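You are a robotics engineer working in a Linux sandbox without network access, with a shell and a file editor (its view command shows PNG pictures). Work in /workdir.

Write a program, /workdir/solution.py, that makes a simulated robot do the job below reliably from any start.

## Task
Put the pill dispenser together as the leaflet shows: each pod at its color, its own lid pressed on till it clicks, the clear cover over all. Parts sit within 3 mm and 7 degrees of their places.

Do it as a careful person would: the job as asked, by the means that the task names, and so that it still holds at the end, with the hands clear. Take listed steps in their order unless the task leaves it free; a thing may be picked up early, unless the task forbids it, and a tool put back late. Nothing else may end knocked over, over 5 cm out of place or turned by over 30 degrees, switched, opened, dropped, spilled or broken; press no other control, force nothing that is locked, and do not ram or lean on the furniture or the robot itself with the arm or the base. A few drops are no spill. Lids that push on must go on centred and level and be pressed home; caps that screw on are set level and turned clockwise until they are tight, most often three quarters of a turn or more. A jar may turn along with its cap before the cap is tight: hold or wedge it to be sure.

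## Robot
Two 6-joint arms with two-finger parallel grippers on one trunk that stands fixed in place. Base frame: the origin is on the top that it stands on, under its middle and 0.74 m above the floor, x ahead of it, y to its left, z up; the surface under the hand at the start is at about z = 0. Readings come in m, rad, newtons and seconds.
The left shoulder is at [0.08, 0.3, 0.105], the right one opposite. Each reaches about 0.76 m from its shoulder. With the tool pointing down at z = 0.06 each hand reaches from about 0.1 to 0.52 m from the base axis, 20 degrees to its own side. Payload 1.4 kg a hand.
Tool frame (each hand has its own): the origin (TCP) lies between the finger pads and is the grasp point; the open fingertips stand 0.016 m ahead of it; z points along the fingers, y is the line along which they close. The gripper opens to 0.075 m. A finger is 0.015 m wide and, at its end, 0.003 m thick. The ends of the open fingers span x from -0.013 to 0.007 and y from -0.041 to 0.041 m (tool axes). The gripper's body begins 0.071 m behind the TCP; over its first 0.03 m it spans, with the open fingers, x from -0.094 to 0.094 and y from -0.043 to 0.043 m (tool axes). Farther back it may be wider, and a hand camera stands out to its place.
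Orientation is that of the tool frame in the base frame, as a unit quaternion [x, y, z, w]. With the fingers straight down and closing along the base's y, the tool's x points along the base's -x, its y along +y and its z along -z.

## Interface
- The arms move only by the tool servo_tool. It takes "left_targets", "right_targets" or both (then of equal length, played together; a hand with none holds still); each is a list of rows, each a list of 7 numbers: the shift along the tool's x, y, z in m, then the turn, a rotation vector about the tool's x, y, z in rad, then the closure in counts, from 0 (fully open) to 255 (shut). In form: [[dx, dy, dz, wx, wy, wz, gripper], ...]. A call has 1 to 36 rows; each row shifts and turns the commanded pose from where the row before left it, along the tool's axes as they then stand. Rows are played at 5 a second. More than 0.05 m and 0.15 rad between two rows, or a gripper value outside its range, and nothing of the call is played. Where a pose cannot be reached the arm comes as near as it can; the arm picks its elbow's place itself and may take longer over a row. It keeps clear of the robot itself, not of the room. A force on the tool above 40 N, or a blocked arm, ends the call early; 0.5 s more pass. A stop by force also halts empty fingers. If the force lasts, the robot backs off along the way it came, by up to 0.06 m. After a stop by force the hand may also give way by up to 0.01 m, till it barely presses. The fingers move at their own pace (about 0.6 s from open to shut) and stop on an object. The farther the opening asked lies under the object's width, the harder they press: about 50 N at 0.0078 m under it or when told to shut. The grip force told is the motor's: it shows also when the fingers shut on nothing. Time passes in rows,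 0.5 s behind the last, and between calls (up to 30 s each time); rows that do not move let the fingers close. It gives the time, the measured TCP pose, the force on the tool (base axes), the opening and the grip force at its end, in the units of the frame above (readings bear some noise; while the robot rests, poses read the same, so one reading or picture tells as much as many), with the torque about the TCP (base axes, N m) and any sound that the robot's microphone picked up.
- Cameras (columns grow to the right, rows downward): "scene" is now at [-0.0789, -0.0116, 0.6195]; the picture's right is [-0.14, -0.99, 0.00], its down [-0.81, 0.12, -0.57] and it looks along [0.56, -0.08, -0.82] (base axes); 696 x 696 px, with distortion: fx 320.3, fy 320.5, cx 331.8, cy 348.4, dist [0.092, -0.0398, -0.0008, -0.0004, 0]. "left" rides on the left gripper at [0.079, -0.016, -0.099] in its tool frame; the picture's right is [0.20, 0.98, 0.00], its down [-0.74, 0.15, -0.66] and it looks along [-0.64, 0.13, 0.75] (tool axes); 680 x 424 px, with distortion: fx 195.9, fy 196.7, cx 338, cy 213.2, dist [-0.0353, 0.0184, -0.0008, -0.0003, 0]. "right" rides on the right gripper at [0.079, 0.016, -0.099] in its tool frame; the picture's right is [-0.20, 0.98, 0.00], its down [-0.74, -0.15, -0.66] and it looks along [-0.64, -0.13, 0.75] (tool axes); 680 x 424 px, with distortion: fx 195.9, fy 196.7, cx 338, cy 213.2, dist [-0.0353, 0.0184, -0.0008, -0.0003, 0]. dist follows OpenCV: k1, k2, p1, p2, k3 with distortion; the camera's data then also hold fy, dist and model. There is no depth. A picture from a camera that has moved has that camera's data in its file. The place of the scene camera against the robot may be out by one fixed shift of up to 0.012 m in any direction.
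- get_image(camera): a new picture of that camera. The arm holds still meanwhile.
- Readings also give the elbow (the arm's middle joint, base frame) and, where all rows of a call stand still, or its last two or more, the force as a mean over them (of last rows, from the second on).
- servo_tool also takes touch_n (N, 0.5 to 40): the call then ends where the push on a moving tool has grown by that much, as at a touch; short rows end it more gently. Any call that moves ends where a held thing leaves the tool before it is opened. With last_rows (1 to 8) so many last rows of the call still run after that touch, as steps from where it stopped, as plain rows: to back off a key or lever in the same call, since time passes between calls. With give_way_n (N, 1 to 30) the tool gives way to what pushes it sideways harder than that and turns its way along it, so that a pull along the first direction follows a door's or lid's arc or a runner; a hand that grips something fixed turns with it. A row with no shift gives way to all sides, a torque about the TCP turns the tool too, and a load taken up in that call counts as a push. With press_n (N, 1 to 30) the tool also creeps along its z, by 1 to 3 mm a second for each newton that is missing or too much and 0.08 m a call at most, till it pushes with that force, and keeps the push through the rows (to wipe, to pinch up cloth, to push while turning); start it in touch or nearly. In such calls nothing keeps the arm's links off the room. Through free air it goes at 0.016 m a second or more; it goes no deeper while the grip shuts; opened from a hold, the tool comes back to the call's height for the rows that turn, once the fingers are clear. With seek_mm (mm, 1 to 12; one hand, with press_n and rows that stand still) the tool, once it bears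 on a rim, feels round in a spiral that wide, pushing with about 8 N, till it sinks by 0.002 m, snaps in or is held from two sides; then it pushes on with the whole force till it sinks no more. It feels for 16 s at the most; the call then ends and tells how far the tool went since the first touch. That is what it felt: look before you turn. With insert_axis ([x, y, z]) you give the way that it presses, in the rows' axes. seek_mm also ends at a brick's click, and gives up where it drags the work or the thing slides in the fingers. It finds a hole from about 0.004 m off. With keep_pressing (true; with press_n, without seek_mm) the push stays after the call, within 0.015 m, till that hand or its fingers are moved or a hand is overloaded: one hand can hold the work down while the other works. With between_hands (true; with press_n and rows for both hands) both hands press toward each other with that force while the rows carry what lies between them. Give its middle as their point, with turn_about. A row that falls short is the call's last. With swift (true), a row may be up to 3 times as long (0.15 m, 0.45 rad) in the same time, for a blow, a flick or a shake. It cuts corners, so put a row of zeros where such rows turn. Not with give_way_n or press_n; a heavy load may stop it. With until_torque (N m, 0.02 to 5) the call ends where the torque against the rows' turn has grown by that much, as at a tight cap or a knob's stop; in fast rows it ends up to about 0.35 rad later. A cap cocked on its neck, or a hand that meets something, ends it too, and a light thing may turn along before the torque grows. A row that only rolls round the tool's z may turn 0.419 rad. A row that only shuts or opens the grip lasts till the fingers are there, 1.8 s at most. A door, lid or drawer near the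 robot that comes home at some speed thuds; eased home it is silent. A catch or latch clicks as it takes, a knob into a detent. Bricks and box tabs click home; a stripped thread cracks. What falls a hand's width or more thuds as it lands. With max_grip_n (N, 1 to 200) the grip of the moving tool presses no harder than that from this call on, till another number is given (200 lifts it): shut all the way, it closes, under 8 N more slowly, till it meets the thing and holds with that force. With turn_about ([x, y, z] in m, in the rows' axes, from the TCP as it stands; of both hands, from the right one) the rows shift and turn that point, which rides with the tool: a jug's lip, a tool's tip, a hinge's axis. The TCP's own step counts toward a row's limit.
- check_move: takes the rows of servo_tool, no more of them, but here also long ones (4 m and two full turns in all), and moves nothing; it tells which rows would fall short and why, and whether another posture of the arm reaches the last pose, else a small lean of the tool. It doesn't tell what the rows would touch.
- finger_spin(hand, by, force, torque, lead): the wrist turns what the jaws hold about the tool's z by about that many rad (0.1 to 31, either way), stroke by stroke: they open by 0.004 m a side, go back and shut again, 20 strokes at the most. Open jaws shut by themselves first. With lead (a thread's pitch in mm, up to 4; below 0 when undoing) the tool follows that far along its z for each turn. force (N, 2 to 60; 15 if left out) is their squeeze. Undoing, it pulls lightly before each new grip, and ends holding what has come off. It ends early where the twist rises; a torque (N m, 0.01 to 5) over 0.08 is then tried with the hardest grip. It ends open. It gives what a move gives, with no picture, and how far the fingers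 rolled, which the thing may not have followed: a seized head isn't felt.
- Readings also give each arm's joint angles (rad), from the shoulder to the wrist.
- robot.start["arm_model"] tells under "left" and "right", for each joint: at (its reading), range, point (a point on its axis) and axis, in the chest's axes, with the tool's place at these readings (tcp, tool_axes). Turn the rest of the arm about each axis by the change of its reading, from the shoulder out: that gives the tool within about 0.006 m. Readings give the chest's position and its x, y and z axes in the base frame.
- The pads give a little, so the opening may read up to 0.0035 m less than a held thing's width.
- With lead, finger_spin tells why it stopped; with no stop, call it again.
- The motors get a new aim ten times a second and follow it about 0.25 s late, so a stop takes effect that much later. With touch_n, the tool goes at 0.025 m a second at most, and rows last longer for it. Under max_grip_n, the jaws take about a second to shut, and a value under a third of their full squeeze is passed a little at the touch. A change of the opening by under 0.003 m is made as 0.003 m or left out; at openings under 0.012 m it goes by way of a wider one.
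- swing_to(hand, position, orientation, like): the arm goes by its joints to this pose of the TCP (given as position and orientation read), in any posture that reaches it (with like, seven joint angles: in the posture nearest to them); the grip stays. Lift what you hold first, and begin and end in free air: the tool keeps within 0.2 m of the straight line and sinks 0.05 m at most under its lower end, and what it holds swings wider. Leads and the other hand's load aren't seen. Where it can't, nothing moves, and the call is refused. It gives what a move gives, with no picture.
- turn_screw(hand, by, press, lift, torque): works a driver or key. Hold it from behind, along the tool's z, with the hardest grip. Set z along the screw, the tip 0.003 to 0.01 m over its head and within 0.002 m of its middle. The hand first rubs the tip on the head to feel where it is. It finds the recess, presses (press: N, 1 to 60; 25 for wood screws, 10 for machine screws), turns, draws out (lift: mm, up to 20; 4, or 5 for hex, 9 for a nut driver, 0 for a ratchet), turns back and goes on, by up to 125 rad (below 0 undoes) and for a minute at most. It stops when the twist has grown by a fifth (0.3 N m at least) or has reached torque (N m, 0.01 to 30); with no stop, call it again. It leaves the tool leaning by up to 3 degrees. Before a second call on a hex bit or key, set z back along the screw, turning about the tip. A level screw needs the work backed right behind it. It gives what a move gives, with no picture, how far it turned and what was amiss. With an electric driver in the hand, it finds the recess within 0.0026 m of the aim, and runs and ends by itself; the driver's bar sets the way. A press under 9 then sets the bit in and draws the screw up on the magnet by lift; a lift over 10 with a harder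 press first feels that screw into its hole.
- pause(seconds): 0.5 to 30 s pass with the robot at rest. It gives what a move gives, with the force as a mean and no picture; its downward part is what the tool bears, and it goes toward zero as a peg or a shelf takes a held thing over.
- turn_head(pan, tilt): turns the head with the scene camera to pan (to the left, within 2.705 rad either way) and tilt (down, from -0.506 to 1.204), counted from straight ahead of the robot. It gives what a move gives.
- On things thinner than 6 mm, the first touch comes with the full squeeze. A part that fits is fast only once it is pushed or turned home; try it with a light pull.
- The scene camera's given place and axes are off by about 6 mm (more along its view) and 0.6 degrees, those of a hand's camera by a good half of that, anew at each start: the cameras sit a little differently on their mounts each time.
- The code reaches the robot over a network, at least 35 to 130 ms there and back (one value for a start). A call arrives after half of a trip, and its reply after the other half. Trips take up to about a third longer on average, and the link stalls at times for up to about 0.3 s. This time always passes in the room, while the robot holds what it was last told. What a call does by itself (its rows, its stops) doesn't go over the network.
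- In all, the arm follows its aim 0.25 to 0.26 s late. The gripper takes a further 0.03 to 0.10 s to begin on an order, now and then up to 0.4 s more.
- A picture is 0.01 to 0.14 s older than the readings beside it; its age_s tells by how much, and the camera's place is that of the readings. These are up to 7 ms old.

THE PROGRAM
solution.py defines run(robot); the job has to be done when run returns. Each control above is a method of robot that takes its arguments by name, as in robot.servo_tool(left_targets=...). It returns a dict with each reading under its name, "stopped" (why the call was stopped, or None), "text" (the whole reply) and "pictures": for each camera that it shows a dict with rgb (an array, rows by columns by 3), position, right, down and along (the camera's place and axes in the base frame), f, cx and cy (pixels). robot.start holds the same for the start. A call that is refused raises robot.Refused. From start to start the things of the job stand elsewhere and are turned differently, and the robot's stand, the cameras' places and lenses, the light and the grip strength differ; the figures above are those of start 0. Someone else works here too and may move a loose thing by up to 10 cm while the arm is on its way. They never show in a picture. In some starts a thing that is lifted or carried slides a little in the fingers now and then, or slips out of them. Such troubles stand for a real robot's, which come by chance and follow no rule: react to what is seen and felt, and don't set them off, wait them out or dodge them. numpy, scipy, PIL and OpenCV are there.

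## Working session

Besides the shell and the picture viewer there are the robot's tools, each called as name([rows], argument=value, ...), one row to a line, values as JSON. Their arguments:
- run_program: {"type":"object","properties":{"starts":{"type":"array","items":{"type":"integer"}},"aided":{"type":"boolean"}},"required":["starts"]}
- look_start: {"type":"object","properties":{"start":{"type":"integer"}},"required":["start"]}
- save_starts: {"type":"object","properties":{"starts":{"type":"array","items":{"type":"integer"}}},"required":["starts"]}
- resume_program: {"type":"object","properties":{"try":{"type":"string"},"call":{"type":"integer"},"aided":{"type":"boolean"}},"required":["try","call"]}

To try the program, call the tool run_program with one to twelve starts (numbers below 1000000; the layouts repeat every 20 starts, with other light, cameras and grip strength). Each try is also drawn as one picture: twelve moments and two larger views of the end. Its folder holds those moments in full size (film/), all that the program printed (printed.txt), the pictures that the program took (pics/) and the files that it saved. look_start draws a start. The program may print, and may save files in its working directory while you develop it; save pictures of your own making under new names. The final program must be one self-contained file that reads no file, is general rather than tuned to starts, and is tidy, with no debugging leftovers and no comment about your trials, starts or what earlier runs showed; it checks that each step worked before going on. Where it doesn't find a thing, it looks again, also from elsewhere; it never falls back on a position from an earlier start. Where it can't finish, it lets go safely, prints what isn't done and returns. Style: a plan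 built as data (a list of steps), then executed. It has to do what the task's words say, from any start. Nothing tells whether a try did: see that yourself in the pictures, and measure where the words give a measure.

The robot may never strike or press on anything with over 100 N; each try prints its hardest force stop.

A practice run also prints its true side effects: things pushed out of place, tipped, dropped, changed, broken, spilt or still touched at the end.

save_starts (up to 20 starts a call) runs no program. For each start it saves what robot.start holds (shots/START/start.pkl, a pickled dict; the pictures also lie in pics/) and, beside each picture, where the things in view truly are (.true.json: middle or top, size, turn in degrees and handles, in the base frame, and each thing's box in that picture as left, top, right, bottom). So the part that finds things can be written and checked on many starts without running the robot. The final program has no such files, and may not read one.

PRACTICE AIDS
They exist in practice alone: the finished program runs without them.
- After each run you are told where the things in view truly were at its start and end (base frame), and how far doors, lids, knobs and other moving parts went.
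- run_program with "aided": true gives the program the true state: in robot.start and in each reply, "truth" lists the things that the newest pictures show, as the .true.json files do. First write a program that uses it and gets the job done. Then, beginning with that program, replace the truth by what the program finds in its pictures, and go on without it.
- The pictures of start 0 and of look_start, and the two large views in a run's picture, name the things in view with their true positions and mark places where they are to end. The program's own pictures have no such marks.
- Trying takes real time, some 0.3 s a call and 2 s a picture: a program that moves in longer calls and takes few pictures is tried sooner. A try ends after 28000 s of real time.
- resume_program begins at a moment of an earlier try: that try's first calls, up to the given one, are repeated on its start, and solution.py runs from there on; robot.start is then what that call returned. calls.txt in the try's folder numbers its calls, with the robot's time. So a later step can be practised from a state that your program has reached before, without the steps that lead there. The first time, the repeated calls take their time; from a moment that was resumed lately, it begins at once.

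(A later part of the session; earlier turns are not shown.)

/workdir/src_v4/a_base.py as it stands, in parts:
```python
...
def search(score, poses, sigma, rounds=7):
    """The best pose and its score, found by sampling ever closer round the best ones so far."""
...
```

```bash
cd /workdir && cat src/g_job.py
```

```text
# ---------------------------------------------------------------- the job

# Heights over a part's seat: clear of its neighbours, and just clear of the rim that it has to pass.
CLEAR_HEIGHT = {POD: 35 * MM, LID: 19 * MM, CLOSED_POD: 38 * MM, COVER: 70 * MM}
AIM_HEIGHT = 12.5 * MM
OVER_PODS = 55 * MM  # the cover is lined up here first, for the pods tip at a touch
COVER_TRAVEL_HEIGHT = 0.122  # it clears the pods even if it slides in the fingers
# Where to aim against the seat in one attempt after another, in the holder's axes.
AIM_OFFSETS = np.array([(0, 0.2, 0), (0, 0.5, 0), (1.2, 0.5, 0), (-1.2, 0.5, 0), (0, 1.6, 0),
                        (2.3, 0, 0), (-2.3, 0, 0), (0, -1.2, 0)]) * MM
# A part that bears higher than this over its seat has landed on the rim.
RIM_GAP = {POD: 4.4 * MM, LID: 5 * MM, CLOSED_POD: 5 * MM, COVER: 5.5 * MM}
LIGHT_PUSH, FIRM_PUSH = 9, 32  # N, to seat a part and to click a lid on
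GIVE = 0.12 * MM  # how far an arm bends per newton, unseen by its readings


def between_jaws(held, middle):
    """A part's pose in the tool frame once the jaws have centred it and turned it square."""
    axis = held[:3, :3] @ AXES[(AXES @ held[1, :3]).argmax()]
    squared = aligning(axis, AXES[1]) @ held
    return pose(carry(held, middle) * (1, 0, 1) - carry(squared, middle)) @ squared


@dataclass
class Hold:
    """A part in the fingers."""
    arm: Arm
    part: Part
    grasp: Grasp
    held: np.ndarray  # the part's pose in the tool frame
    view: View = None  # the hand camera's picture from just after the fingers closed
    outline: np.ndarray = None  # of the part in that picture

    def pose(self):
        return self.arm.tool() @ self.held

    def tool_for(self, place, height=0.0):
        return raised(place, height) @ inv(self.held)

    def measure(self):
        """See just how the part sits in the fingers. False if it does not show there."""
        self.view = self.arm.look()
        shape, depth = (LID_OUTLINE, 2.2) if self.part.shape is LID else (self.part.shape, 0.3)
        match = fit(self.view, shape, self.pose(), spread(2, 1, depth, 0.2, 0.3, 0.5),
                    self.part.color)
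        note("held", match.share, inv(self.pose()) @ match.pose, truth_of(self.part))
        self.held = inv(self.arm.tool()) @ match.pose
        self.outline = self.view.outline(shape, match.pose)
        return match.share > 0.35

    def clicked(self):
        """Whether the part is a lid that has just clicked on; from then on it carries its pod."""
        if not self.part.clicked(self.arm):
            return False
        self.held = self.held @ pose((LID.height - CLOSED_POD.height) * UP)
        return True

    def firm(self):
        """Whether the fingers stand as far apart as they should with this part between them."""
        return -(7 if self.part.askew else 4) * MM < self.arm.opening - self.grasp.width < 2 * MM


class Job:
    """The steps of the plan. Each of them checks its outcome and raises Trouble if it is amiss."""

    def __init__(self, robot):
        self.bench = Bench(robot)
        self.planner = Planner(self.bench)
        self.hold = None

    def survey(self):
        if self.bench.scene is None:
            self.bench.survey()

    def fit_part(self, name):
        """Bring a part to its seat, trying again in other ways if something goes wrong."""
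        bench = self.bench
        part = next(part for part in bench.parts if part.name == name)
        moves = failures = 0
        while not part.seated:
            if bench.scene is None or not all(other.seated for other in bench.beneath(part)):
                raise Trouble("a step that it builds on is not done")
            if failures > 5 or moves > 14:
                raise Trouble("it could not be seated")
            try:
                moves += 1
                self.free_hands()
                if failures and part.laid_flat:
                    bench.check_seated(bench.beneath(part))
                self.move_part(part, whim=0.3 * (failures + moves // 5))
            except SETBACKS as trouble:
                note("TROUBLE", name, trouble)
                print(f"{name}: {trouble}")
                failures += 1

    def move_part(self, part, whim):
        """Take a part to its seat, or to a better place from which to go on."""
        bench = self.bench
        if part.pose is None and part is bench.cover:
            part.askew = False
            if not any(bench.find_cover(bench.look_from_head(b)) for b in PARKING_BEARINGS):
                return self.feel_cover()
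        elif part.pose is None:
            return bench.hunt(part)
        grasp, goal, direct = self.choose(part, whim)
        if not self.approach(part, grasp) or direct and not self.planner.may_go_to(part, goal):
            return None
        self.pick(part, grasp, direct)
        if not direct:
            return self.set_down(goal)
        self.insert(goal)
        if part.shape is LID:
            self.click_lid(part)
        return self.feel_cover() if part is bench.cover else bench.check_seated([part], grasp.arm)

    def choose(self, part, whim):
        """The best grasp that the robot's own body allows, its goal and whether that is the seat."""
        bench, planner = self.bench, self.planner
        demands = ((6 * MM, True), (6 * MM, False), (0, False))
        for (leeway, foresight), (grasp, seat) in product(demands, planner.moves(part, whim)):
            bench.make_way(grasp.arm)
            if not bench.allows(grasp, part.resting(), leeway):
                continue
            goal = seat
            if seat is None:
                grasps = [grasp, planner.onward_grasp(part, grasp)] if foresight else [grasp]
                goal = planner.stopover(part, part.resting(grasp.up), grasps, whim)
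            if goal is not None and bench.allows(grasp, goal, leeway):
                note('plan', part.name, grasp.arm.side, grasp.pitch, grasp.width, grasp.opening, grasp.cost, 'direct' if goal is seat else goal)
                return grasp, goal, goal is seat
        part.lose(part.pose)
        raise Trouble("it lies out of reach")

    def approach(self, part, grasp):
        """Bring the open hand just over the part. False if the part lies otherwise than planned."""
        arm, planned = grasp.arm, part.resting()

        def above(margin):
            top = np.ptp(part.shape.heights(part.pose)) / 2 + 3 * MM
            return arm.over(part.resting() @ grasp.tool, top + margin)

        arm.trim = np.eye(4)
        arm.set_opening(grasp.opening)
        self.bench.travel(arm, above(0.03))
        for look in range(5):
            last = part.pose
            self.bench.sight_part(arm, part)
            change = untwist(inv(planned) @ part.resting())
            if norm(change[:3]) > 0.015 or norm(change[3:]) > 0.25:
                return False
            if look and apart(part.pose, last) < 4 * MM:
                break
            arm.move(above(0.009), speed=0.008)
        return True

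    def pick(self, part, grasp, exactly):
        """Close the fingers on the part and lift it; note `exactly` how it sits in them if asked."""
        arm, target = grasp.arm, part.resting() @ grasp.tool
        # A part that lies in or on the holder is taken high enough to leave that behind.
        tips = carry(inv(self.bench.holder) @ target, finger_points(grasp.width))
        target = raised(target, next((rise for rise in np.arange(12) * MM
                                      if HOLDER.distance(tips + rise * UP).min() > 3 * MM), 0))
        arm.move(pose(0.6 * arm.lag()) @ target, speed=0.008)
        note("at grasp", inv(target) @ arm.tool(), arm.force)
        if arm.tool()[2, 3] - target[2, 3] > 4 * MM and arm.force[2] > 7:
            part.lose(part.pose)
            raise Trouble("a finger came down on something")
        arm.grip(0)
        held = between_jaws(inv(arm.tool()) @ part.resting(), part.shape.middle)
        self.hold = hold = Hold(arm, part, grasp, held)
        note("gripped", arm.opening * 1e3, grasp.tool @ hold.held)
        part.pose = None
        if not hold.firm() or exactly and part.shape is not COVER and not hold.measure():
            self.let_go()
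            raise Trouble("the fingers did not close on it squarely")

    def bring(self, place, height):
        """Lift the held part gently and carry it to this height over a place."""
        hold, arm, floor, rise = self.hold, self.hold.arm, TRAVEL_HEIGHT, 0.02
        if hold.part.shape is COVER:
            floor = COVER_TRAVEL_HEIGHT
            rise = self.bench.ground + floor - arm.tool()[2, 3]
        steps = (*np.arange(0.02, rise, 0.02), rise)
        arm.move(*(arm.over(arm.tool(), step) for step in steps), speed=0.008, rest=0)
        self.bench.travel(arm, hold.tool_for(place, height), floor)

    def take_aim(self):
        """Check the held part and sight the holder; return the way from the part to its seat."""
        hold, bench = self.hold, self.bench
        shape, view, hiding = hold.part.shape, hold.arm.look(), []
        if not hold.firm():
            raise Trouble("it has slipped from the fingers")
        if shape is not COVER:
            shift, likeness = drift(hold.view, view, hold.outline)
            if abs(shift[1]) > 0.7 or likeness < 0.6: note("DRIFT", shift, likeness)
            if abs(shift[1]) > 1.5 or likeness < 0.3:
                raise Trouble("it has shifted in the fingers")
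            hiding = [(shape, hold.pose())]
        if not bench.sight_holder(hold.arm, view, hiding):
            bench.calibration.holder_moved(bench.find_holder()[1])
            raise Trouble("the holder did not show where it was")
        note("miss", inv(bench.seat(hold.part)) @ hold.pose() @ (np.eye(4) if (inv(bench.holder) @ hold.pose())[0, 0] > 0 else HALF_TURN), truth_of(hold.part))
        return (bench.seat(hold.part) - hold.pose())[:3, 3]

    def insert(self, goal):
        """Put the held part on its seat, facing as at `goal`, press it home and let go."""
        hold, bench, arm = self.hold, self.bench, self.hold.arm
        self.bring(goal, CLEAR_HEIGHT[hold.part.shape])
        self.take_aim()
        goal, arm.sounds = facing_like(bench.seat(hold.part), goal), ""
        height = OVER_PODS if hold.part is bench.cover else AIM_HEIGHT
        hover = arm.solve_leaning(pose(0.6 * arm.lag()) @ hold.tool_for(goal, height))
        if height > AIM_HEIGHT:
            hover = arm.shifted(self.line_up(hover, height * UP)[0], (AIM_HEIGHT - height) * UP)
        for offset in AIM_OFFSETS:
            hover, rest = self.line_up(hover, bench.holder[:3, :3] @ offset + AIM_HEIGHT * UP)
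            # A slide of the clear cover does not show, so its height is felt once it is let go.
            if self.press(arm.shifted(hover, 0.5 * rest)) or hold.part is bench.cover:
                return self.let_go()
            arm.ease_off()
            if hold.clicked():
                return self.let_go()
            miss = (bench.seat(hold.part) - hold.pose())[:3, 3]
            arm.play([hover], speed=0.005, rest=0)
            hold.clicked()
            hover = arm.shifted(hover, miss * (0.5, 0.5, 0))
        raise Trouble("it does not go onto its seat")

    def line_up(self, hover, offset):
        """Bring the held part to this offset from its seat, beginning with the posture `hover`.

        Returns the posture that does so, and what is left of the way but for its sideways share,
        which the turntable's friction would swallow.
        """
        arm = self.hold.arm
        for look in range(1, 9):
            # Coming in the same way each time leaves the joints' play and friction the same.
            run_up = (9 * MM * UP - 4 * MM * arm.sideways(), 6 * MM * UP)
            arm.play([*(arm.shifted(hover, way) for way in run_up), hover], speed=0.004)
            miss = self.take_aim() + offset
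            if norm(miss[:2]) < (0.6 + 0.3 * look) * MM:
                return hover, miss - arm.sideways() * (arm.sideways() @ miss)
            hover = arm.shifted(hover, miss * (0.75, 0.75, 0.5) * min(1, 2.5 / (look + 0.5)))
        raise Trouble("it does not come to rest over its seat")

    def press(self, hover):
        """Lower the held part and press it home. False if it lands on the rim instead."""
        hold = self.hold
        arm, shape, seat = hold.arm, hold.part.shape, self.bench.seat(hold.part)
        depth, gap = 2 * MM, np.inf
        with suppress(Trouble):
            while depth < 36 * MM:
                arm.play([arm.shifted(hover, -(AIM_HEIGHT + depth) * UP)], speed=0.004)
                push = arm.force[2]
                gap = hold.pose()[2, 3] + GIVE * push - seat[2, 3]
                note("press", depth * 1e3, (inv(seat) @ hold.pose())[:3, 3] * 1e3, arm.force, arm.sounds)
                if hold.clicked():
                    return True
                if gap < -6 * MM or push > 7 and gap > RIM_GAP[shape]:
                    return False
                if push > LIGHT_PUSH and shape is not LID:
                    return True
                if push > FIRM_PUSH:
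                    break
                depth += 6 * MM if push < 18 else 3 * MM
        return hold.clicked() or shape is LID and gap < 3 * MM

    def click_lid(self, lid):
        """Press on the middle of a lid that lies on its pod, but has not clicked in the fingers."""
        self.bench.touch(lid, (0, 0), FIRM_PUSH + 3)
        if lid.shape is LID:
            raise Trouble("it does not click")

    def feel_cover(self):
        """Touch the cover's top near two opposite corners, to feel whether it is right down."""
        bench, cover = self.bench, self.bench.cover
        gaps = [bench.touch(cover, corner, 8) for corner in ((-0.09, 0.014), (0.09, -0.014))]
        note("seated? cover 1", pose(np.r_[gaps, 0]), truth_of(cover))
        cover.seated = max(np.abs(gaps)) < 4 * MM and bench.names_show(bench.beneath(cover))
        if not cover.seated:
            if min(gaps) > -4 * MM:
                cover.pose, cover.askew = raised(bench.seat(cover), np.mean(gaps)), True
            raise Trouble("it is not right down over seven upright pods")

    def let_go(self):
        """Ease off, open the fingers a little and draw them straight up."""
        hold, arm, here = self.hold, self.hold.arm, self.hold.arm.tool()
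        arm.ease_off()
        hold.clicked()
        hold.part.lose(hold.pose())
        arm.grip(max(hold.grasp.width, arm.opening) + 0.014)
        self.hold = None
        arm.move(arm.over(here, 0.015), arm.over(here, 0.04), speed=0.01)

    def set_down(self, place):
        """Set the held part down on a free spot."""
        hold, arm, part = self.hold, self.hold.arm, self.hold.part
        self.bring(place, 0.02)
        for height in np.arange(12, -21, -4) * MM:
            arm.move(hold.tool_for(place, height), speed=0.004)
            if arm.force[2] > 6:
                break
        note("set down", height * 1e3, arm.force[2])
        oriented = part.oriented
        self.let_go()
        part.pose, part.oriented, part.laid_flat = place, oriented, True
        part.askew = bool(up_axis(place)[2] < 1)

    def free_hands(self):
        """Put down whatever is still held, so that the work can begin afresh."""
        hold = self.hold
        if hold is None:
            return
        with suppress(Trouble):
            hold.arm.grip(0)
            start = hold.part.shape.settled(hold.pose(), hold.grasp.up)
            place = self.planner.stopover(hold.part, start, [hold.grasp])
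            if hold.arm.opening > 6 * MM and place is not None:
                self.set_down(place)
        if self.hold:
            self.let_go()

    def stand_clear(self):
        self.free_hands()
        self.bench.make_way()
```

```bash
cd /workdir && cat src/a_base.py src/z_run.py devtail.py mk.sh sub.py ok.py c8.py
```

```text
"""Assemble the pill dispenser: pods into the holder, lids onto the pods, the cover over all.

The arms' readings are too coarse for these fits, so every grasp and every fit is aimed with the
hand camera, by matching models of the parts to the edges in its picture. Poses are 4 x 4 matrices
in the base frame. A thing's own frame lies in the middle of its underside, with x along the row
of pockets (when assembled) and z up.
"""
from contextlib import suppress
from dataclasses import dataclass
from itertools import product

import cv2
import numpy as np
from numpy.linalg import inv, norm
from scipy.optimize import linear_sum_assignment
from scipy.spatial.transform import Rotation

MM = 1e-3
DEG = np.pi / 180
AXES = np.concatenate([np.eye(3), -np.eye(3)])
UP = AXES[2]
HALF_TURN = np.diag([-1.0, -1.0, 1.0, 1.0])
RANDOM = np.random.default_rng(0)


class Trouble(Exception):
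    """A step did not go as planned."""


SETBACKS = (Trouble, ValueError, cv2.error)  # the last two: a picture that nothing can be made of


# ---------------------------------------------------------------- poses

def pose(shift=(0, 0, 0), turn=(0, 0, 0)):
    """The pose (or stack of poses) with this shift and rotation vector."""
    shift, turn = np.broadcast_arrays(np.array(shift, float), np.array(turn, float))
    result = np.tile(np.eye(4), shift.shape[:-1] + (1, 1))
    result[..., :3, :3] = Rotation.from_rotvec(turn.copy()).as_matrix()
    result[..., :3, 3] = shift
    return result


def twist(vector):
    """The pose (or stack of poses) for six numbers: shift, then rotation vector."""
    return pose(vector[..., :3], vector[..., 3:6])


def untwist(matrix):
    return np.r_[matrix[:3, 3], Rotation.from_matrix(matrix[:3, :3]).as_rotvec()]


def carry(matrix, points):
    """Points carried by a pose, or by each of a stack of poses."""
    shift = matrix[:3, 3] if matrix.ndim == 2 else matrix[:, None, :3, 3]
    return np.asarray(points) @ np.swapaxes(matrix[..., :3, :3], -1, -2) + shift


def yaw_of(matrix):
    return np.arctan2(matrix[1, 0], matrix[0, 0])


def upright(place, yaw):
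    return pose(place, (0, 0, yaw))


def level(matrix):
    return upright(matrix[:3, 3], yaw_of(matrix))


def facing_like(matrix, other):
    """This pose, or the same turned end for end, whichever faces more like the other."""
    return matrix if np.trace((inv(other) @ matrix)[:2, :2]) > 0 else matrix @ HALF_TURN


def raised(matrix, height):
    return pose((0, 0, height)) @ matrix


def up_axis(matrix):
    """That one of a thing's own axes which points most nearly up."""
    return AXES[(AXES @ matrix[2, :3]).argmax()]


def tilt_of(matrix, axis=UP):
    return np.arccos(np.clip(matrix[2, :3] @ axis, -1, 1))


def aligning(first, second):
    """The least turn that takes one unit vector to another."""
    axis = np.cross(first, second)
    return pose(turn=unit(axis) * np.arctan2(norm(axis), first @ second))


def apart(first, second):
    return norm(first[:3, 3] - second[:3, 3])


def wrap(angle, period=2 * np.pi):
    return (angle + period / 2) % period - period / 2


def unit(vectors):
    return vectors / (norm(vectors, axis=-1, keepdims=True) + 1e-12)


def spread(*values):
    """Six uncertainties of a pose, from three in mm and three in degrees."""
    return np.array(values, float) * [MM, MM, MM, DEG, DEG, DEG]


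def scatter(poses, sigma):
    """Each of the poses, disturbed at random in its own frame."""
    return poses @ twist(RANDOM.normal(size=(len(poses), 6)) * sigma)


def best_of(rated):
    return max(rated, key=lambda pair: pair[0], default=(0.0, None))


def search(score, poses, sigma, rounds=7):
    """The best pose and its score, found by sampling ever closer round the best ones so far."""
    for step in range(rounds):
        scores = np.concatenate([score(poses[i:i + 2000]) for i in range(0, len(poses), 2000)])
        best = poses[np.argsort(-scores)[:12]]
        poses = np.concatenate([best, scatter(np.repeat(best, 60, 0), sigma * 0.65 ** step)])
    return best[0], scores.max()



# ---------------------------------------------------------------- the plan

PLAN = ([("find the holder and the parts", Job.survey)]
        + [(f"put the {color} pod at its color", Job.fit_part, f"{color} pod") for color in COLORS]
        + [(f"press the {color} lid on", Job.fit_part, f"{color} lid") for color in COLORS]
        + [("put the cover over all", Job.fit_part, "cover"),
           ("take the hands clear", Job.stand_clear)])
PASSES = 5  # each further pass takes up the steps that are not done yet


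def run(robot):
    job = Job(robot)
    for _ in range(PASSES):
        undone = []
        for wording, step, *arguments in PLAN:
            try:
                step(job, *arguments)
            except SETBACKS as trouble:
                undone.append(f"Not done: {wording} ({trouble})")
        if not undone:
            break
    print("\n".join(undone) or "The pill dispenser is assembled.")


# ---- development logging
import pickle as _pk, time as _time, traceback as _tb
_LOG=[]; _FITS=[]; _N=[0]; _LIMIT=globals().get('_LIMIT',1500)
def note(*a):
    def f(x):
        if isinstance(x,np.ndarray) and x.shape==(4,4): return '<'+' '.join('%.1f'%v for v in untwist(x)/spread(1,1,1,1,1,1))+'>'
        if isinstance(x,np.ndarray): return '['+' '.join('%.1f'%v for v in x.ravel())+']'
        if isinstance(x,(float,np.floating)): return '%.3g'%x
        return str(x)
    print('#%d'%_N[0],*map(f,a),file=_OUT); _OUT.flush()
def truth_of(part):
    name={POD:'%s pill pod',LID:'%s pod lid',CLOSED_POD:'%s pod lid',COVER:'dispenser cover%.0s'}[part.shape]%part.color
    for t in _LOG[-1][2].get('truth',[]):
        if t['name']==name: return 'T%s %s %s'%([round(x*1e3) for x in t['centre']],t['yaw'],t['tilt'])
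    return ''
class _Spy:
    def __init__(s,r): s.r=r; s.start=r.start; s.Refused=r.Refused
    def __getattr__(s,n):
        def call(**k):
            _N[0]+=1
            if _N[0]>_LIMIT: raise SystemError('call limit')
            o=getattr(s.r,n)(**k); _LOG.append((n,k,o))
            if o.get('stopped') or 'heard' in o or (n=='servo_tool' and 'out of reach' in o['text']): note('REPLY',n,o['stopped'],o.get('heard'),[l for l in o['text'].split('\n') if 'reach' in l])
            return o
        return call
_fit=fit
def fit(view,shape,expected,sigma,color=None,others=(),reach=6,start=None):
    m=_fit(view,shape,expected,sigma,color,others,reach); nm={POD:'POD',LID:'LID',CLOSED_POD:'CLOSED_POD',LID_OUTLINE:'LID_OUTLINE',HOLDER:'HOLDER',COVER:'COVER'}
    if shape in nm: _FITS.append(dict(n=view.n,cam=view.camera.copy(),wb=view.wb,clear=np.packbits(view.clear>0),shape=nm[shape],expected=expected,sigma=sigma,color=color,others=[(nm[a],b) for a,b in others if a in nm],reach=reach,start=start,pose=m.pose,share=m.share))
    return m
_vi=View.__init__
def _vinit(s,p,c,wb=1.0): _vi(s,p,c,wb); s.n=_N[0]; s.wb=wb
View.__init__=_vinit
_run=run
def run(robot):
    global _OUT
    _OUT=open('notes.txt','w'); t=_time.time()
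    try: _run(_Spy(robot))
    except Exception: print(_tb.format_exc()[-200:]); note(_tb.format_exc())
    finally:
        note('real',_time.time()-t,'cpu',_time.process_time(),'pics',sum(n=='get_image' for n,_,_ in _LOG))
        _pk.dump((robot.start,_LOG,_FITS),open('log.pkl','wb'))
#!/bin/bash
cd /workdir; cat src/[a-y]_*.py ${1:-src/z_run.py} devtail.py > solution.py; python3 lint.py
def sub(f,a,b):
    f={'a':'src/a_base.py','b':'src/b_shapes.py','c':'src/c_vision.py','d':'src/d_arm.py','e':'src/e_bench.py','f':'src/f_plan.py','g':'src/g_job.py','z':'src/z_run.py'}.get(f,f)
    s=open(f).read(); assert s.count(a)==1,(f,a,s.count(a)); open(f,'w').write(s.replace(a,b))
# verdict from last truth in an aided run's log
import pickle,glob,sys,numpy as np
for run in sorted(glob.glob('runs/'+sys.argv[1])):
    st,log,_=pickle.load(open(run+'/log.pkl','rb')); T={t['name']:t for t in st.get('truth',[])}; H0=None
    for _,_,o in log:
        T.update({t['name']:t for t in o.get('truth',[])})
        if H0 is None: H0=T.get('pill pod holder')
    H=T['pill pod holder']; a=np.radians(H['yaw']); R=np.array([[np.cos(a),np.sin(a),0],[-np.sin(a),np.cos(a),0],[0,0,1]]); out=[]
    for k,c in enumerate('red orange yellow green teal blue purple'.split()+['']):
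        for nm,z,per in ((c+' pill pod',16,180),(c+' pod lid',29.5,360)) if c else (('dispenser cover',22,180),):
            t=T[nm]; d=R@(np.array(t['centre'])-H['centre'])*1e3-(35*(k-3) if c else 0,5.5,z); dy=(t['yaw']-H['yaw']+per/2)%per-per/2
            out.append((np.linalg.norm(d),abs(dy),t['tilt'],nm))
    print(run[5:],len(log),'worst %.1f mm %s'%(max(out)[0],max(out)[3]),'yaw',max(o[1] for o in out),'tilt',max(o[2] for o in out),'holder moved %.0f mm'%(1e3*np.linalg.norm(np.subtract(H['centre'],H0['centre']))))
exec(open('dev.py').read())
for run in ('025_start65','025_start55','025_start59','025_start61'):
    L=Log(run); AA=aims(L)
    for s in ('left','right'):
        A=[a for a in AA if a['s']==s and a['n']<815]; ch=A[0]['arm'].chain
        if run.endswith('65'):
            A=[a for a in A if a['n']>=298]; T0=None
            for dec in (None,3,4,5):
                arm=A[0]['arm']; arm.read(L.log[297][2]); T=ch.forward(arm.joints); out=[]
                for a in A:
                    if a['n']==298: continue
                    for r in a['k'][s+'_targets']: T=T@twist(np.array(r[:6]) if dec is None else np.round(r[:6],dec))
                    if abs(abs(a['a1'][0])-.6)<.03 and abs(a['a1'][3]-1.33)<.05: out.append((a['q1']-ch.inverse(T))*1e3)
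                print(s,dec,np.array(out)[[0,len(out)//2,-1]].round().astype(int).tolist())
        else:
            E=np.array([(a['q1']-a['a1'])*1e3 for a in A if len(a['k'][s+'_targets'])>8 and a['a1'] is not None])
            print(run,s,[np.median(x,0).round().astype(int).tolist() for x in np.array_split(E,3)])
```

```bash
cd /workdir && cat src/f_plan.py; cat dev.py; cat st.py; ls runs | tail -30
```

```text
# ---------------------------------------------------------------- choosing grasps and ways

PITCHES = (-0.7, -0.6, -0.45, -0.3, -0.15, 0, 0.08, 0.16, 0.24, 0.32, 0.4, 0.5, 0.6, 0.7)
TURNING_PITCH = -0.72  # the hand clears the bench both at this pitch and a quarter turn on
RELAY_COST = 1.0  # of setting a part down on the way, against the costs of awkward grasps


@dataclass(eq=False)
class Grasp:
    arm: Arm
    tool: np.ndarray  # the tool's pose in the part's frame
    up: np.ndarray  # the part's axis that is to point up when it is let go
    width: float
    pitch: float
    seats: bool  # whether the part can be pressed home so, between its neighbours
    cost: float
    opening: float = FULL_OPENING


def grasp_pose(shape, ups, closing, pitch, offset):
    """The tool's pose in a part's frame, leaning by `pitch` about the line along which it closes.

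    The fingertips reach to about the part's middle, whichever of `ups` points up.
    """
    tool = pose(shape.middle)
    tool[:3, :3] = np.transpose([np.cross(ups[0], closing), closing, -ups[0]])
    tool = tool @ pose((offset, 0, 0), (0, -pitch, 0)) @ pose((1 * MM, 0, 5 * MM - FINGERTIP))
    for up in ups:
        lowest = ((carry(tool, finger_points(0)[:16]) - shape.middle) @ up).min()
        # Any deeper on a closed pod, the fingers would take its neighbour along.
        depth = -4 * MM if shape is CLOSED_POD and up[2] == 1 else 3 * MM
        tool = pose(-(lowest + depth) * up) @ tool
    return tool


class Planner:
    """Chooses which arm takes a part how, and whether it is set down on the way to its seat."""

    def __init__(self, bench):
        self.bench = bench

    def strain(self, grasp, place):
        """A cost for how near its limits the arm comes with the part there; infinite past them."""
        arm, tool = grasp.arm, place @ grasp.tool
        postures = [arm.solve(arm.over(tool, height)) for height in (0, 0.02)]
        if any(joints is None for joints in postures):
            return np.inf
        margin = abs(np.array(postures)[..., None] - arm.chain.limits).min((0, 2))
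        stretch = max(0.0, 0.8 - postures[1][2])
        room = self.bench.elbow_room(carry(tool, HAND_POINTS)).min()
        return (0.5 * np.clip(1 - margin / (0.1, 0.1, 0.1, 0.06, 0.1, 0.2), 0, 1).sum()
                + stretch + 20 * max(0.0, 0.085 - room))

    def crowding(self, grasp, place, part, opening):
        """A cost for how near the hand comes to other things with the part there."""
        cost = 0.0
        for points, margin in ((finger_points(opening), 0.007), (HAND_POINTS, 0.02)):
            room = self.bench.room(carry(place @ grasp.tool, points), part)
            cost += 2.5 * max(0, 1 - room.min() / margin) ** 2 + 0.1 * (room == 0).sum()
        return cost

    def all_grasps(self, shape, up):
        """The ways to take a part that lies with `up` on top; some turn it toward upright."""
        # The cover is taken toward one end, so that the hand's camera sees that end.
        offsets = (0.055, 0.07, 0.085) if shape is COVER else (0, -0.009)
        for arm, closing, pitch, offset in product(self.bench.arms, AXES[AXES @ up == 0],
                                                   (*PITCHES, TURNING_PITCH), offsets):
            width, lopsided = np.ptp(shape.bounds @ closing), offset < 0
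            turned = np.cross(closing, up) if pitch == TURNING_PITCH else up
            if width < FULL_OPENING and (pitch in PITCHES or turned[2] > up[2] and not lopsided):
                yield Grasp(arm, grasp_pose(shape, (up, turned), closing, pitch, offset), turned,
                            width, pitch, closing[1] != 0 and not lopsided,
                            abs(pitch) + 12 * abs(offset - offsets[0]) + 0.5 * lopsided)

    def grasps(self, part, place):
        """The ways to take the part where it rests at `place`, with their costs and openings."""
        for grasp in self.all_grasps(part.shape, up_axis(place)):
            grasp.cost += self.strain(grasp, place)
            if grasp.cost < np.inf:
                crowding, grasp.opening = min(
                    (self.crowding(grasp, place, part, grasp.width + spare) + cost,
                     grasp.width + spare) for spare, cost in ((0.019, 0), (0.013, 0.05), (0.009, 0.2)))
                grasp.cost += crowding
                yield grasp

    def seats(self, part):
        """The poses in which the part may end: a lid's name is to read as the labels do."""
        seat = self.bench.seat(part)
        return [seat] if part.oriented else [seat, seat @ HALF_TURN]

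    def may_go_to(self, part, seat):
        return not part.askew and any(each[:3, 0] @ seat[:3, 0] > 0 for each in self.seats(part))

    def seating_cost(self, grasp, seat):
        if not grasp.seats:
            return np.inf
        lean = abs(grasp.pitch)
        return self.strain(grasp, seat) + lean + 8 * max(0, lean - 0.32)

    def free_spots(self, part):
        """Places where a part can be set down, as (cost, point): plain, and clear of all else."""
        bench, scene = self.bench, self.bench.scene
        points = carry(bench.layout, list(product(np.arange(-0.36, 0.37, 0.03),
                                                  np.arange(-0.255, 0.15, 0.03), [0])))
        soft = cv2.GaussianBlur(np.log(scene.gray + 10), (0, 0), 1)
        rough = cv2.morphologyEx(soft, cv2.MORPH_GRADIENT, np.ones((3, 3))) + 1 - scene.clear
        disc = [(x, y, 0) for x, y in product(np.arange(-0.028, 0.03, 0.004), repeat=2)
                if np.hypot(x, y) < 0.029]
        roughness = sample(rough, scene.project(points[:, None] + disc)).max(1)
        room = bench.room(points, part)
        costs = 4 * np.maximum(roughness - 0.08, 0) + 15 * np.maximum(0.06 - room, 0)
        usable = (room > 0.035) & (points[:, 0] > 0.12) & (bench.elbow_room(points) > 0.14)
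        return list(zip(costs[usable], points[usable]))

    def stopover(self, part, start, grasps, whim=0.0):
        """The best pose to set down a part from `start`, for these grasps; None without room."""
        if part.shape is COVER:
            return facing_like(self.bench.cover_place, start)
        foot = np.r_[carry(start, part.shape.middle)[:2], part.shape.heights(start).min()]
        goal = self.bench.seat(part)[:3, 3]
        spots = [(cost + norm(point - foot) + norm(point - goal) + 0.3 * whim * RANDOM.random(), point)
                 for cost, point in self.free_spots(part)
                 if all(0.17 < norm(point - grasp.arm.chain.base) < 0.42 for grasp in grasps)]
        best, lowest = None, np.inf
        for (base, point), turn in product(sorted(spots, key=lambda spot: spot[0]),
                                           np.arange(-180, 180, 30) * DEG):
            if base > lowest:
                break
            place = upright(point, turn) @ pose(-foot) @ start
            cost = base + 0.02 * abs(turn) + sum(self.strain(grasp, place) for grasp in grasps)
            if cost < lowest:
                cost += sum(self.crowding(grasp, place, part, 0.07) for grasp in grasps)
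            if cost < lowest:
                best, lowest = place, cost
        return best

    def onward_grasp(self, part, grasp):
        """The grasp for the move that follows, once `grasp` has set the part down."""
        following = list(self.all_grasps(part.shape, grasp.up))
        if grasp.up[2] < 1:
            return next(g for g in following if g.arm is grasp.arm and g.pitch == TURNING_PITCH)
        return min(following, key=lambda g: min(self.seating_cost(g, s) for s in self.seats(part)))

    def moves(self, part, whim):
        """The ways to go on, the best first, as (grasp, seat or None for a stopover).

        `whim` shuffles them, so that what has failed is not simply tried again.
        """
        start, options = part.resting(), []
        for grasp in self.grasps(part, start):
            cost = grasp.cost + whim * RANDOM.random()
            for seat in self.seats(part):
                if self.may_go_to(part, seat):
                    turn = abs(yaw_of(inv(start) @ seat)) * (1 if part.shape is COVER else 0.03)
                    options.append((cost + self.seating_cost(grasp, seat) + turn, grasp, seat))
            if part.shape is not COVER or part.askew:
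                options.append((cost + RELAY_COST * (2.5 - 1.5 * grasp.up[2]), grasp, None))
        return [(grasp, seat) for cost, grasp, seat in sorted(options, key=lambda each: each[0])
                if cost < np.inf]
import glob,pickle,json,sys,time
for _f in sorted(glob.glob('/workdir/src/[a-y]_*.py')): exec(compile(open(_f).read(),_f,'exec'))
from mont import mont
np.set_printoptions(suppress=True,linewidth=200,precision=2)
def tpose(t): return upright([*t['centre'][:2],t['centre'][2]-t['size'][2]/2],np.radians(t['yaw']))
def truth(s): return {t['name']:t for c in ('scene','left','right') for t in json.load(open(f'/workdir/shots/{s}/pics/000_{c}.true.json'))['things']}
def start(s): return pickle.load(open(f'/workdir/shots/{s}/start.pkl','rb'))
def mmdeg(T): return (untwist(T)/spread(1,1,1,1,1,1)).round(1)
def draw(v,shape,T,im=None,z=2,col=(255,0,0),others=()):
    if im is None: im=cv2.resize(np.clip(v.rgb,0,255).astype('uint8'),None,fx=z,fy=z,interpolation=cv2.INTER_CUBIC)
    for p in visible_edges(v,shape,T,others)[1]: cv2.circle(im,tuple(((p+.5)*z*16-8).astype(int)),14,col,-1,cv2.LINE_AA,4)
    return im

def note(*a): pass
class Log:
    def __init__(s,name):
        s.start,s.log,s.fits=pickle.load(open(glob.glob(f'/workdir/runs/{name}/log.pkl')[0],'rb'))
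    def pic(s,n): return list(s.log[n-1][2]['pictures'].values())[0]
    def at(s,n,shape=None): return [f for f in s.fits if f['n']==n and shape in (None,f['shape'])]
    def view(s,f):
        v=View(s.pic(f['n']),f['cam'],f['wb']); v.clear=np.unpackbits(f['clear'])[:v.clear.size].reshape(v.clear.shape).astype('float32'); return v
def crop(v,shape,T,half=60,z=3,dots=True,others=()):
    im=draw(v,shape,T,z=z,col=(0,255,0),others=others) if dots else cv2.resize(np.clip(v.rgb,0,255).astype('uint8'),None,fx=z,fy=z,interpolation=cv2.INTER_CUBIC)
    c=v.project(carry(T,shape.middle[None]))[0]*z
    return cv2.getRectSubPix(im,(2*half*z,2*half*z),tuple(map(float,c.round()+.5)))
def aims(L):
    """per servo call: n, side, aim before, aim after, joints before, joints after, force, rows"""
    class R: start=L.start
    A={s:Arm(R,s) for s in('left','right')}; T={s:A[s].chain.forward(A[s].aim) for s in A}; out=[]
    for n,(name,k,o) in enumerate(L.log,1):
        if name not in('servo_tool','swing_to'): continue
        s=k.get('hand') or ('left' if 'left_targets' in k else 'right'); a=A[s]; a0=a.chain.inverse(T[s]); q0=a.joints.copy(); a.read(o)
        if name=='swing_to': T[s]=pose(k['position'],Rotation.from_quat(k['orientation']).as_rotvec())
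        else:
            for r in k[s+'_targets']: T[s]=T[s]@twist(np.array(r[:6],float))
        if o['stopped']: T[s]=a.chain.forward(a.joints)
        out.append(dict(n=n,s=s,a0=a0,a1=a.chain.inverse(T[s]),q0=q0,q1=a.joints.copy(),F=a.force,k=k,arm=a,t=o['t'],o=o))
    return out
def odd_views(pat):
    out=[]
    for run in sorted(glob.glob('/workdir/runs/'+pat)):
        L=Log(run.split('/')[-1]); H,V=pickle.load(open(run+'/views.pkl','rb'))
        for name,h,f,tr in V: out.append((run[-2:],H,name,h,L.view(f),{t['name'].replace('pill ','').replace('pod lid','lid'):t for t in tr}))
    return out
import re,glob,sys,numpy as np,collections
np.set_printoptions(suppress=True,linewidth=200,precision=2)
def nums(s): return np.array([float(x) for x in s.split()])
def parse(pat):
    out=[]
    for f in sorted(glob.glob(f'/workdir/runs/{pat}/notes.txt')):
        cur=None
        for l in open(f):
            w=l.split()
            if len(w)<2: continue
            if w[1]=='plan':
                m=re.match(r'#(\d+) plan (.*) (left|right) (\S+) ',l)
                cur=dict(run=f.split('/')[-2],n=int(m[1]),name=m[2],side=m[3],pitch=float(m[4]),looks=0,land=0,press=[],tr=[],seat=None); out.append(cur)
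            elif cur is None: continue
            elif w[1]=='miss': cur['looks']+=1
            elif w[1]=='press':
                if float(w[2])<3: cur['land']+=1
                cur['press'].append(l)
            elif w[1]=='TROUBLE': cur['tr'].append(l.strip())
            elif w[1]=='seated?': cur['seat']=l.strip()
    return out
if __name__=='__main__':
    D=[d for d in parse(sys.argv[1]) if d['looks']]
    for kind in ('pod','lid','cover'):
        for side in ('left','right'):
            x=[d for d in D if d['name'].endswith(kind) and d['side']==side]
            if x: print(kind,side,len(x),'looks %.1f'%np.mean([d['looks'] for d in x]),'landings',sorted(collections.Counter(d['land'] for d in x).items()))
    for d in parse(sys.argv[1]):
        for t in d['tr']: print(d['run'],t[:130])
020_start45
020_start48
021_start43
021_start44
021_start46
021_start47
021_start48
021_start49
021_start50
021_start51
022_start43
022_start46
022_start47
022_start48
022_start51
023_start52
023_start53
023_start54
023_start56
024_start56
024_start57
024_start58
025_start55
025_start59
025_start60
025_start61
025_start62
025_start65
025_start67
025_start70
```

```bash
cd /workdir && cp -r src src_v5 && python3 - <<'E'
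import re,glob,numpy as np
Z={}
for f in sorted(glob.glob('runs/02[15]*/notes.txt')):
    k=0;name=None
    for l in open(f):
        w=l.split()
        if len(w)<2: continue
        if w[1]=='plan': k=0; name=w[3] if w[2]!='cover' else 'cover'
        if w[1]=='miss':
            v=[float(x) for x in re.search('<(.*?)>',l)[1].split()]
            if k>0 and name!='cover':
                Z.setdefault((name,min(k,3)),[]).append(v[2])
                if v[2]>16: print(f,name,k,l[:90].strip())
            k+=1
for k,v in sorted(Z.items()): print(k,len(v),np.percentile(v,[0,5,50,95,100]).round(1))
E
```

```text
runs/021_start43/notes.txt pod 3 #108 miss <0.8 2.0 17.2 -0.3 0.2 -0.3> T[335, -118, 47] -93.0 1
runs/021_start46/notes.txt pod 1 #204 miss <0.6 2.4 18.7 0.0 -0.6 0.1> T[331, -102, 48] -81.0 0
runs/021_start47/notes.txt pod 1 #205 miss <-5.6 0.6 19.5 0.0 0.2 -0.2> T[299, -61, 47] -84.0 1
runs/021_start49/notes.txt pod 1 #202 miss <-5.2 -0.1 20.2 -0.1 0.4 -0.4> T[307, -86, 52] -86.0 1
runs/025_start59/notes.txt pod 1 #83 miss <-4.3 2.0 19.8 0.5 0.7 0.1> T[280, 40, 44] -82.0 1
runs/025_start59/notes.txt pod 2 #85 miss <-4.2 1.7 19.6 0.6 1.3 -0.2> T[280, 40, 44] -82.0 1
runs/025_start59/notes.txt pod 3 #87 miss <-4.2 1.3 19.2 0.7 2.1 -0.5> T[279, 40, 43] -83.0 2
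runs/025_start59/notes.txt pod 4 #89 miss <-4.2 1.2 19.1 0.6 2.5 -0.7> T[279, 40, 43] -83.0 3
runs/025_start59/notes.txt pod 5 #91 miss <-4.2 1.0 19.0 0.8 3.0 -0.9> T[279, 40, 43] -83.0 3
runs/025_start59/notes.txt pod 6 #93 miss <-4.3 0.9 19.0 0.8 3.1 -0.9> T[278, 40, 43] -83.0 4
runs/025_start59/notes.txt pod 7 #95 miss <-4.4 0.7 18.8 0.8 3.4 -1.0> T[278, 40, 43] -83.0 4
runs/025_start59/notes.txt pod 8 #97 miss <-4.5 0.4 18.6 0.8 3.8 -1.1> T[278, 40, 43] -83.0 5
runs/025_start61/notes.txt pod 3 #85 miss <1.4 1.5 16.7 0.2 0.0 -0.2> T[334, -19, 42] -102.0 1
runs/025_start61/notes.txt pod 2 #206 miss <3.1 4.2 16.3 0.3 -0.3 -0.2> T[308, -155, 43] -102.0 0
runs/025_start61/notes.txt pod 5 #215 miss <1.0 1.7 17.3 0.1 0.1 0.2> T[306, -153, 44] -102.0 0
runs/025_start61/notes.txt pod 7 #219 miss <3.8 2.9 16.7 0.3 -0.1 0.0> T[306, -156, 43] -102.0 0
runs/025_start61/notes.txt pod 11 #230 miss <5.4 3.5 18.9 0.8 -0.3 -0.1> T[306, -158, 45] -102.0 1
runs/025_start62/notes.txt pod 4 #138 miss <1.8 1.4 19.7 0.0 0.1 0.1> T[333, -103, 48] 103.0 0
runs/025_start62/notes.txt lid 2 #268 miss <-0.4 2.1 17.3 -0.3 0.1 0.1> T[311, 1, 57] -77.0 1
runs/025_start67/notes.txt pod 2 #181 miss <0.7 1.1 16.8 -0.2 0.0 0.1> T[297, -35, 46] 97.0 1
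runs/025_start67/notes.txt lid 8 #248 miss <-3.1 1.7 16.7 1.3 1.5 0.1> T[277, 141, 59] -83.0 2
runs/025_start67/notes.txt lid 11 #254 miss <-2.8 2.0 16.6 1.3 1.7 0.0> T[277, 141, 58] -83.0 2
runs/025_start67/notes.txt lid 13 #261 miss <-2.8 1.4 16.1 1.1 1.5 0.0> T[276, 141, 58] -83.0 2
runs/025_start67/notes.txt lid 16 #267 miss <-3.5 2.9 18.2 1.3 2.0 0.1> T[278, 142, 60] -83.0 2
runs/025_start67/notes.txt lid 25 #291 miss <-3.0 3.6 16.3 1.2 1.9 0.0> T[278, 142, 58] -83.0 2
runs/025_start67/notes.txt lid 2 #509 miss <-2.4 1.3 16.2 0.1 0.2 -0.0> T[293, 2, 58] -83.0 1
('lid', 1) 112 [ 7.5 10.3 12.6 14.7 15.6]
('lid', 2) 98 [ 7.9 11.1 12.6 14.8 17.3]
('lid', 3) 106 [ 8.8  9.  12.3 16.  18.2]
('pod', 1) 113 [ 7.2  8.8 12.9 15.4 20.2]
('pod', 2) 98 [ 7.4  9.7 12.6 14.9 19.6]
('pod', 3) 84 [ 7.3  7.8 12.6 19.  19.7]
```

```bash
cd /workdir && awk '{n=substr($1,2)+0} n>=222 && n<=345' runs/025_start67/notes.txt | grep -v ' holder ' | cut -c1-130 | head -120
```

```text
#223 sight red lid 0.818 <235.4 -233.1 1.1 0.0 0.0 32.7> 
#224 at grasp <-0.8 -0.3 -0.5 -0.3 0.1 0.3> [-0.4 1.3 1.7]
#225 gripped 41 <0.9 0.0 -0.5 0.0 0.4 0.0>
#226 held 1 <-0.5 0.0 -1.1 0.0 0.1 0.2> T[246, -228, 9] -146.0 0
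#229 miss <2.3 -2.8 18.5 0.8 0.5 -0.2> T[273, 136, 60] -83.0 1
#231 miss <3.1 1.6 7.5 0.5 -0.1 -0.2> T[277, 136, 49] -83.0 1
#233 miss <-4.6 2.6 14.7 1.4 1.3 0.1> T[277, 143, 57] -83.0 2
#235 miss <2.9 -1.5 8.9 0.6 0.1 0.1> T[274, 135, 51] -83.0 1
#237 miss <2.5 -1.1 9.7 0.6 -0.1 0.0> T[275, 136, 51] -83.0 1
#239 miss <-1.6 1.5 15.3 1.2 1.0 0.0> T[277, 140, 57] -83.0 2
#240 press 2 [3.5 -2.1 3.7] [2.1 3.2 12.7] 
#244 miss <-9.6 6.0 15.2 1.8 2.3 0.0> T[280, 148, 57] -83.0 3
#246 miss <8.1 -3.9 11.2 0.3 -0.0 -0.1> T[272, 130, 53] -83.0 1
#248 miss <-3.1 1.7 16.7 1.3 1.5 0.1> T[277, 141, 59] -83.0 2
#250 miss <1.8 -1.3 8.8 0.5 0.1 0.1> T[274, 136, 50] -83.0 1
#252 miss <2.2 -0.9 9.4 0.4 0.1 -0.1> T[275, 136, 51] -83.0 1
#254 miss <-2.8 2.0 16.6 1.3 1.7 0.0> T[277, 141, 58] -83.0 2
#256 miss <1.9 -1.0 10.1 0.5 0.1 0.0> T[275, 136, 52] -83.0 1
#257 press 2 [3.0 -1.4 4.4] [2.6 4.7 9.8] 
#261 miss <-2.8 1.4 16.1 1.1 1.5 0.0> T[276, 141, 58] -83.0 2
#263 miss <2.9 -1.1 9.5 0.3 0.2 -0.1> T[275, 136, 51] -83.0 1
#265 miss <2.9 -1.0 10.7 0.4 0.3 0.1> T[275, 135, 53] -83.0 1
#267 miss <-3.5 2.9 18.2 1.3 2.0 0.1> T[278, 142, 60] -83.0 2
#269 miss <2.7 -0.1 8.9 0.4 0.4 -0.0> T[276, 136, 51] -83.0 1
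#270 press 2 [3.4 -0.2 4.4] [2.1 4.9 10.7] 
#274 miss <0.8 0.6 10.3 0.4 0.6 -0.0> T[276, 138, 52] -83.0 1
#276 miss <-4.8 2.3 16.0 1.2 1.6 0.1> T[277, 143, 58] -83.0 2
#278 miss <0.7 -0.5 12.6 0.5 0.8 0.1> T[275, 138, 54] -83.0 1
#280 miss <0.9 -1.3 8.8 0.5 0.3 0.2> T[274, 137, 51] -83.0 1
#282 miss <-1.0 1.1 11.8 0.8 0.9 0.0> T[276, 139, 54] -83.0 1
#283 press 2 [1.6 -0.8 4.4] [2.7 3.9 10.5] 
#287 miss <-3.9 2.5 15.9 1.2 1.8 0.1> T[277, 142, 58] -83.0 2
#289 miss <2.7 -0.6 8.9 0.5 0.6 -0.0> T[275, 136, 51] -83.0 1
#291 miss <-3.0 3.6 16.3 1.2 1.9 0.0> T[278, 142, 58] -83.0 2
#293 miss <2.2 0.2 9.3 0.4 0.4 0.1> T[276, 136, 51] -83.0 1
#295 miss <-1.9 3.0 15.3 1.2 1.9 0.1> T[278, 141, 57] -83.0 2
#297 miss <2.1 -0.4 11.6 0.5 0.5 0.2> T[275, 136, 53] -83.0 1
#299 miss <1.6 1.1 9.8 0.4 0.5 0.1> T[277, 137, 52] -83.0 1
#300 press 2 [1.1 0.9 0.8] [3.5 6.7 4.8] 
#301 press 8 [1.3 1.8 -0.7] [2.4 4.9 11.0] 
#302 REPLY servo_tool None snap []
#302 press 14 [1.3 0.4 -2.9] [1.5 3.2 15.6] snap
#306 seated? red lid 1 <-0.4 -0.1 0.8 -0.7 2.1 1.2> T[276, 138, 43] -83.0 0
#308 plan orange lid right 0.08 0.042 0.061 0.08 direct
#310 sight orange lid 0.917 <405.0 -153.0 1.1 0.0 0.0 70.0> 
#312 plan orange lid right 0.08 0.042 0.061 0.08 direct
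#314 sight orange lid 0.932 <405.6 -154.4 1.7 0.0 0.0 69.8> 
#316 sight orange lid 0.941 <405.2 -154.3 0.8 0.0 0.0 69.8> 
#317 at grasp <-0.2 -0.2 -1.2 -0.5 -0.3 -0.0> [-0.1 -0.3 1.3]
#318 gripped 41 <-0.0 0.0 0.4 0.0 -0.3 -0.0>
#319 held 1 <-1.6 -0.1 -0.9 0.0 0.0 0.3> T[411, -144, 8] -109.0 0
#322 miss <0.3 -5.2 16.0 -0.7 -0.1 1.3> T[275, 104, 57] -82.0 1
#324 miss <1.1 0.3 14.8 -0.7 -0.1 0.7> T[280, 104, 56] -83.0 1
#326 miss <0.7 0.4 11.5 -0.7 -0.2 0.7> T[280, 104, 52] -83.0 1
#327 press 2 [1.2 0.0 2.0] [3.7 7.0 4.9] 
#328 press 8 [1.4 -0.0 0.5] [2.9 3.5 9.6] 
#329 REPLY servo_tool None snap []
#329 press 14 [2.6 0.1 -1.8] [1.1 2.9 16.1] snap
#333 seated? orange lid 1 <0.1 0.8 1.2 0.2 1.7 0.0> T[280, 103, 43] -83.0 0
#335 plan yellow lid right 0 0.042 0.061 0 direct
#337 sight yellow lid 0.785 <321.6 -162.1 2.4 0.0 0.0 -4.4> 
#339 sight yellow lid 0.895 <321.2 -162.1 3.1 0.0 0.0 175.4> 
#340 at grasp <-0.2 0.4 -0.6 -0.4 0.4 -0.7> [0.2 0.2 0.6]
#341 gripped 41.2 <-0.3 0.0 -0.4 0.0 0.4 -0.0>
#342 held 1 <-0.4 -0.2 -2.7 -0.0 -0.0 -0.2> T[328, -154, 8] 176.0 0
#345 miss <-0.0 -5.8 24.9 -0.5 0.3 0.2> T[278, 69, 65] -83.0 0
```

```bash
cd /workdir && python3 st.py '025*' | head -40; python3 ok.py '025*'
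```

```text
pod left 50 looks 3.8 landings [(0, 1), (1, 42), (2, 6), (3, 1)]
pod right 7 looks 4.9 landings [(1, 5), (2, 1), (4, 1)]
lid left 10 looks 3.1 landings [(1, 9), (2, 1)]
lid right 45 looks 4.0 landings [(1, 35), (2, 6), (3, 1), (4, 2), (5, 1)]
cover left 4 looks 5.2 landings [(1, 4)]
cover right 3 looks 4.0 landings [(1, 3)]
025_start55 #382 TROUBLE green lid it has shifted in the fingers
025_start55 #644 TROUBLE purple lid it has shifted in the fingers
025_start59 #97 TROUBLE yellow pod it does not come to rest over its seat
025_start60 #35 TROUBLE red pod stopped in row 11 (left hand): the held thing left the tool; the commanded pose is now the measured one
025_start60 #321 TROUBLE orange lid stopped in row 7 (left hand): the held thing left the tool; the commanded pose is now the measured one
025_start65 #298 TROUBLE green lid stopped in row 3 (right hand): the held thing left the tool; the commanded pose is now the measured one
025_start65 #333 TROUBLE green lid it is nowhere to be seen
025_start65 #364 TROUBLE green lid it is nowhere to be seen
025_start65 #395 TROUBLE green lid it is nowhere to be seen
025_start65 #426 TROUBLE green lid it is nowhere to be seen
025_start65 #457 TROUBLE green lid it is nowhere to be seen
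025_start65 #568 TROUBLE green lid it is nowhere to be seen
025_start65 #599 TROUBLE green lid it is nowhere to be seen
025_start65 #630 TROUBLE green lid it is nowhere to be seen
025_start65 #661 TROUBLE green lid it is nowhere to be seen
025_start65 #692 TROUBLE green lid it is nowhere to be seen
025_start65 #723 TROUBLE green lid it is nowhere to be seen
025_start65 #754 TROUBLE green lid it is nowhere to be seen
025_start65 #785 TROUBLE green lid it is nowhere to be seen
025_start65 #815 TROUBLE green lid the right arm fell short
025_start65 #846 TROUBLE green lid it is nowhere to be seen
025_start65 #877 TROUBLE green lid it is nowhere to be seen
025_start65 #908 TROUBLE green lid it is nowhere to be seen
025_start65 #939 TROUBLE green lid it is nowhere to be seen
025_start65 #970 TROUBLE green lid it is nowhere to be seen
025_start65 #1001 TROUBLE green lid it is nowhere to be seen
025_start65 #1029 TROUBLE green lid the right arm fell short
025_start65 #1060 TROUBLE green lid it is nowhere to be seen
025_start65 #1091 TROUBLE green lid it is nowhere to be seen
025_start65 #1122 TROUBLE green lid it is nowhere to be seen
025_start65 #1153 TROUBLE green lid it is nowhere to be seen
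025_start65 #1184 TROUBLE green lid it is nowhere to be seen
025_start65 #1214 TROUBLE green lid the right arm fell short
025_start65 #1245 TROUBLE green lid it is nowhere to be seen
025_start55 738 worst 2.5 mm red pod lid yaw 1.0 tilt 0 holder moved 0 mm
025_start59 569 worst 1.8 mm orange pod lid yaw 1.0 tilt 0 holder moved 1 mm
025_start60 640 worst 2.2 mm red pod lid yaw 1.0 tilt 0 holder moved 0 mm
025_start61 544 worst 1.1 mm orange pod lid yaw 1.0 tilt 0 holder moved 1 mm
025_start62 490 worst 1.1 mm purple pod lid yaw 1.0 tilt 0 holder moved 1 mm
025_start65 1277 worst 295.8 mm green pod lid yaw 87.0 tilt 0 holder moved 0 mm
025_start67 629 worst 2.4 mm red pod lid yaw 1.0 tilt 0 holder moved 0 mm
025_start70 677 worst 1.9 mm dispenser cover yaw 0.0 tilt 0 holder moved 1 mm
```

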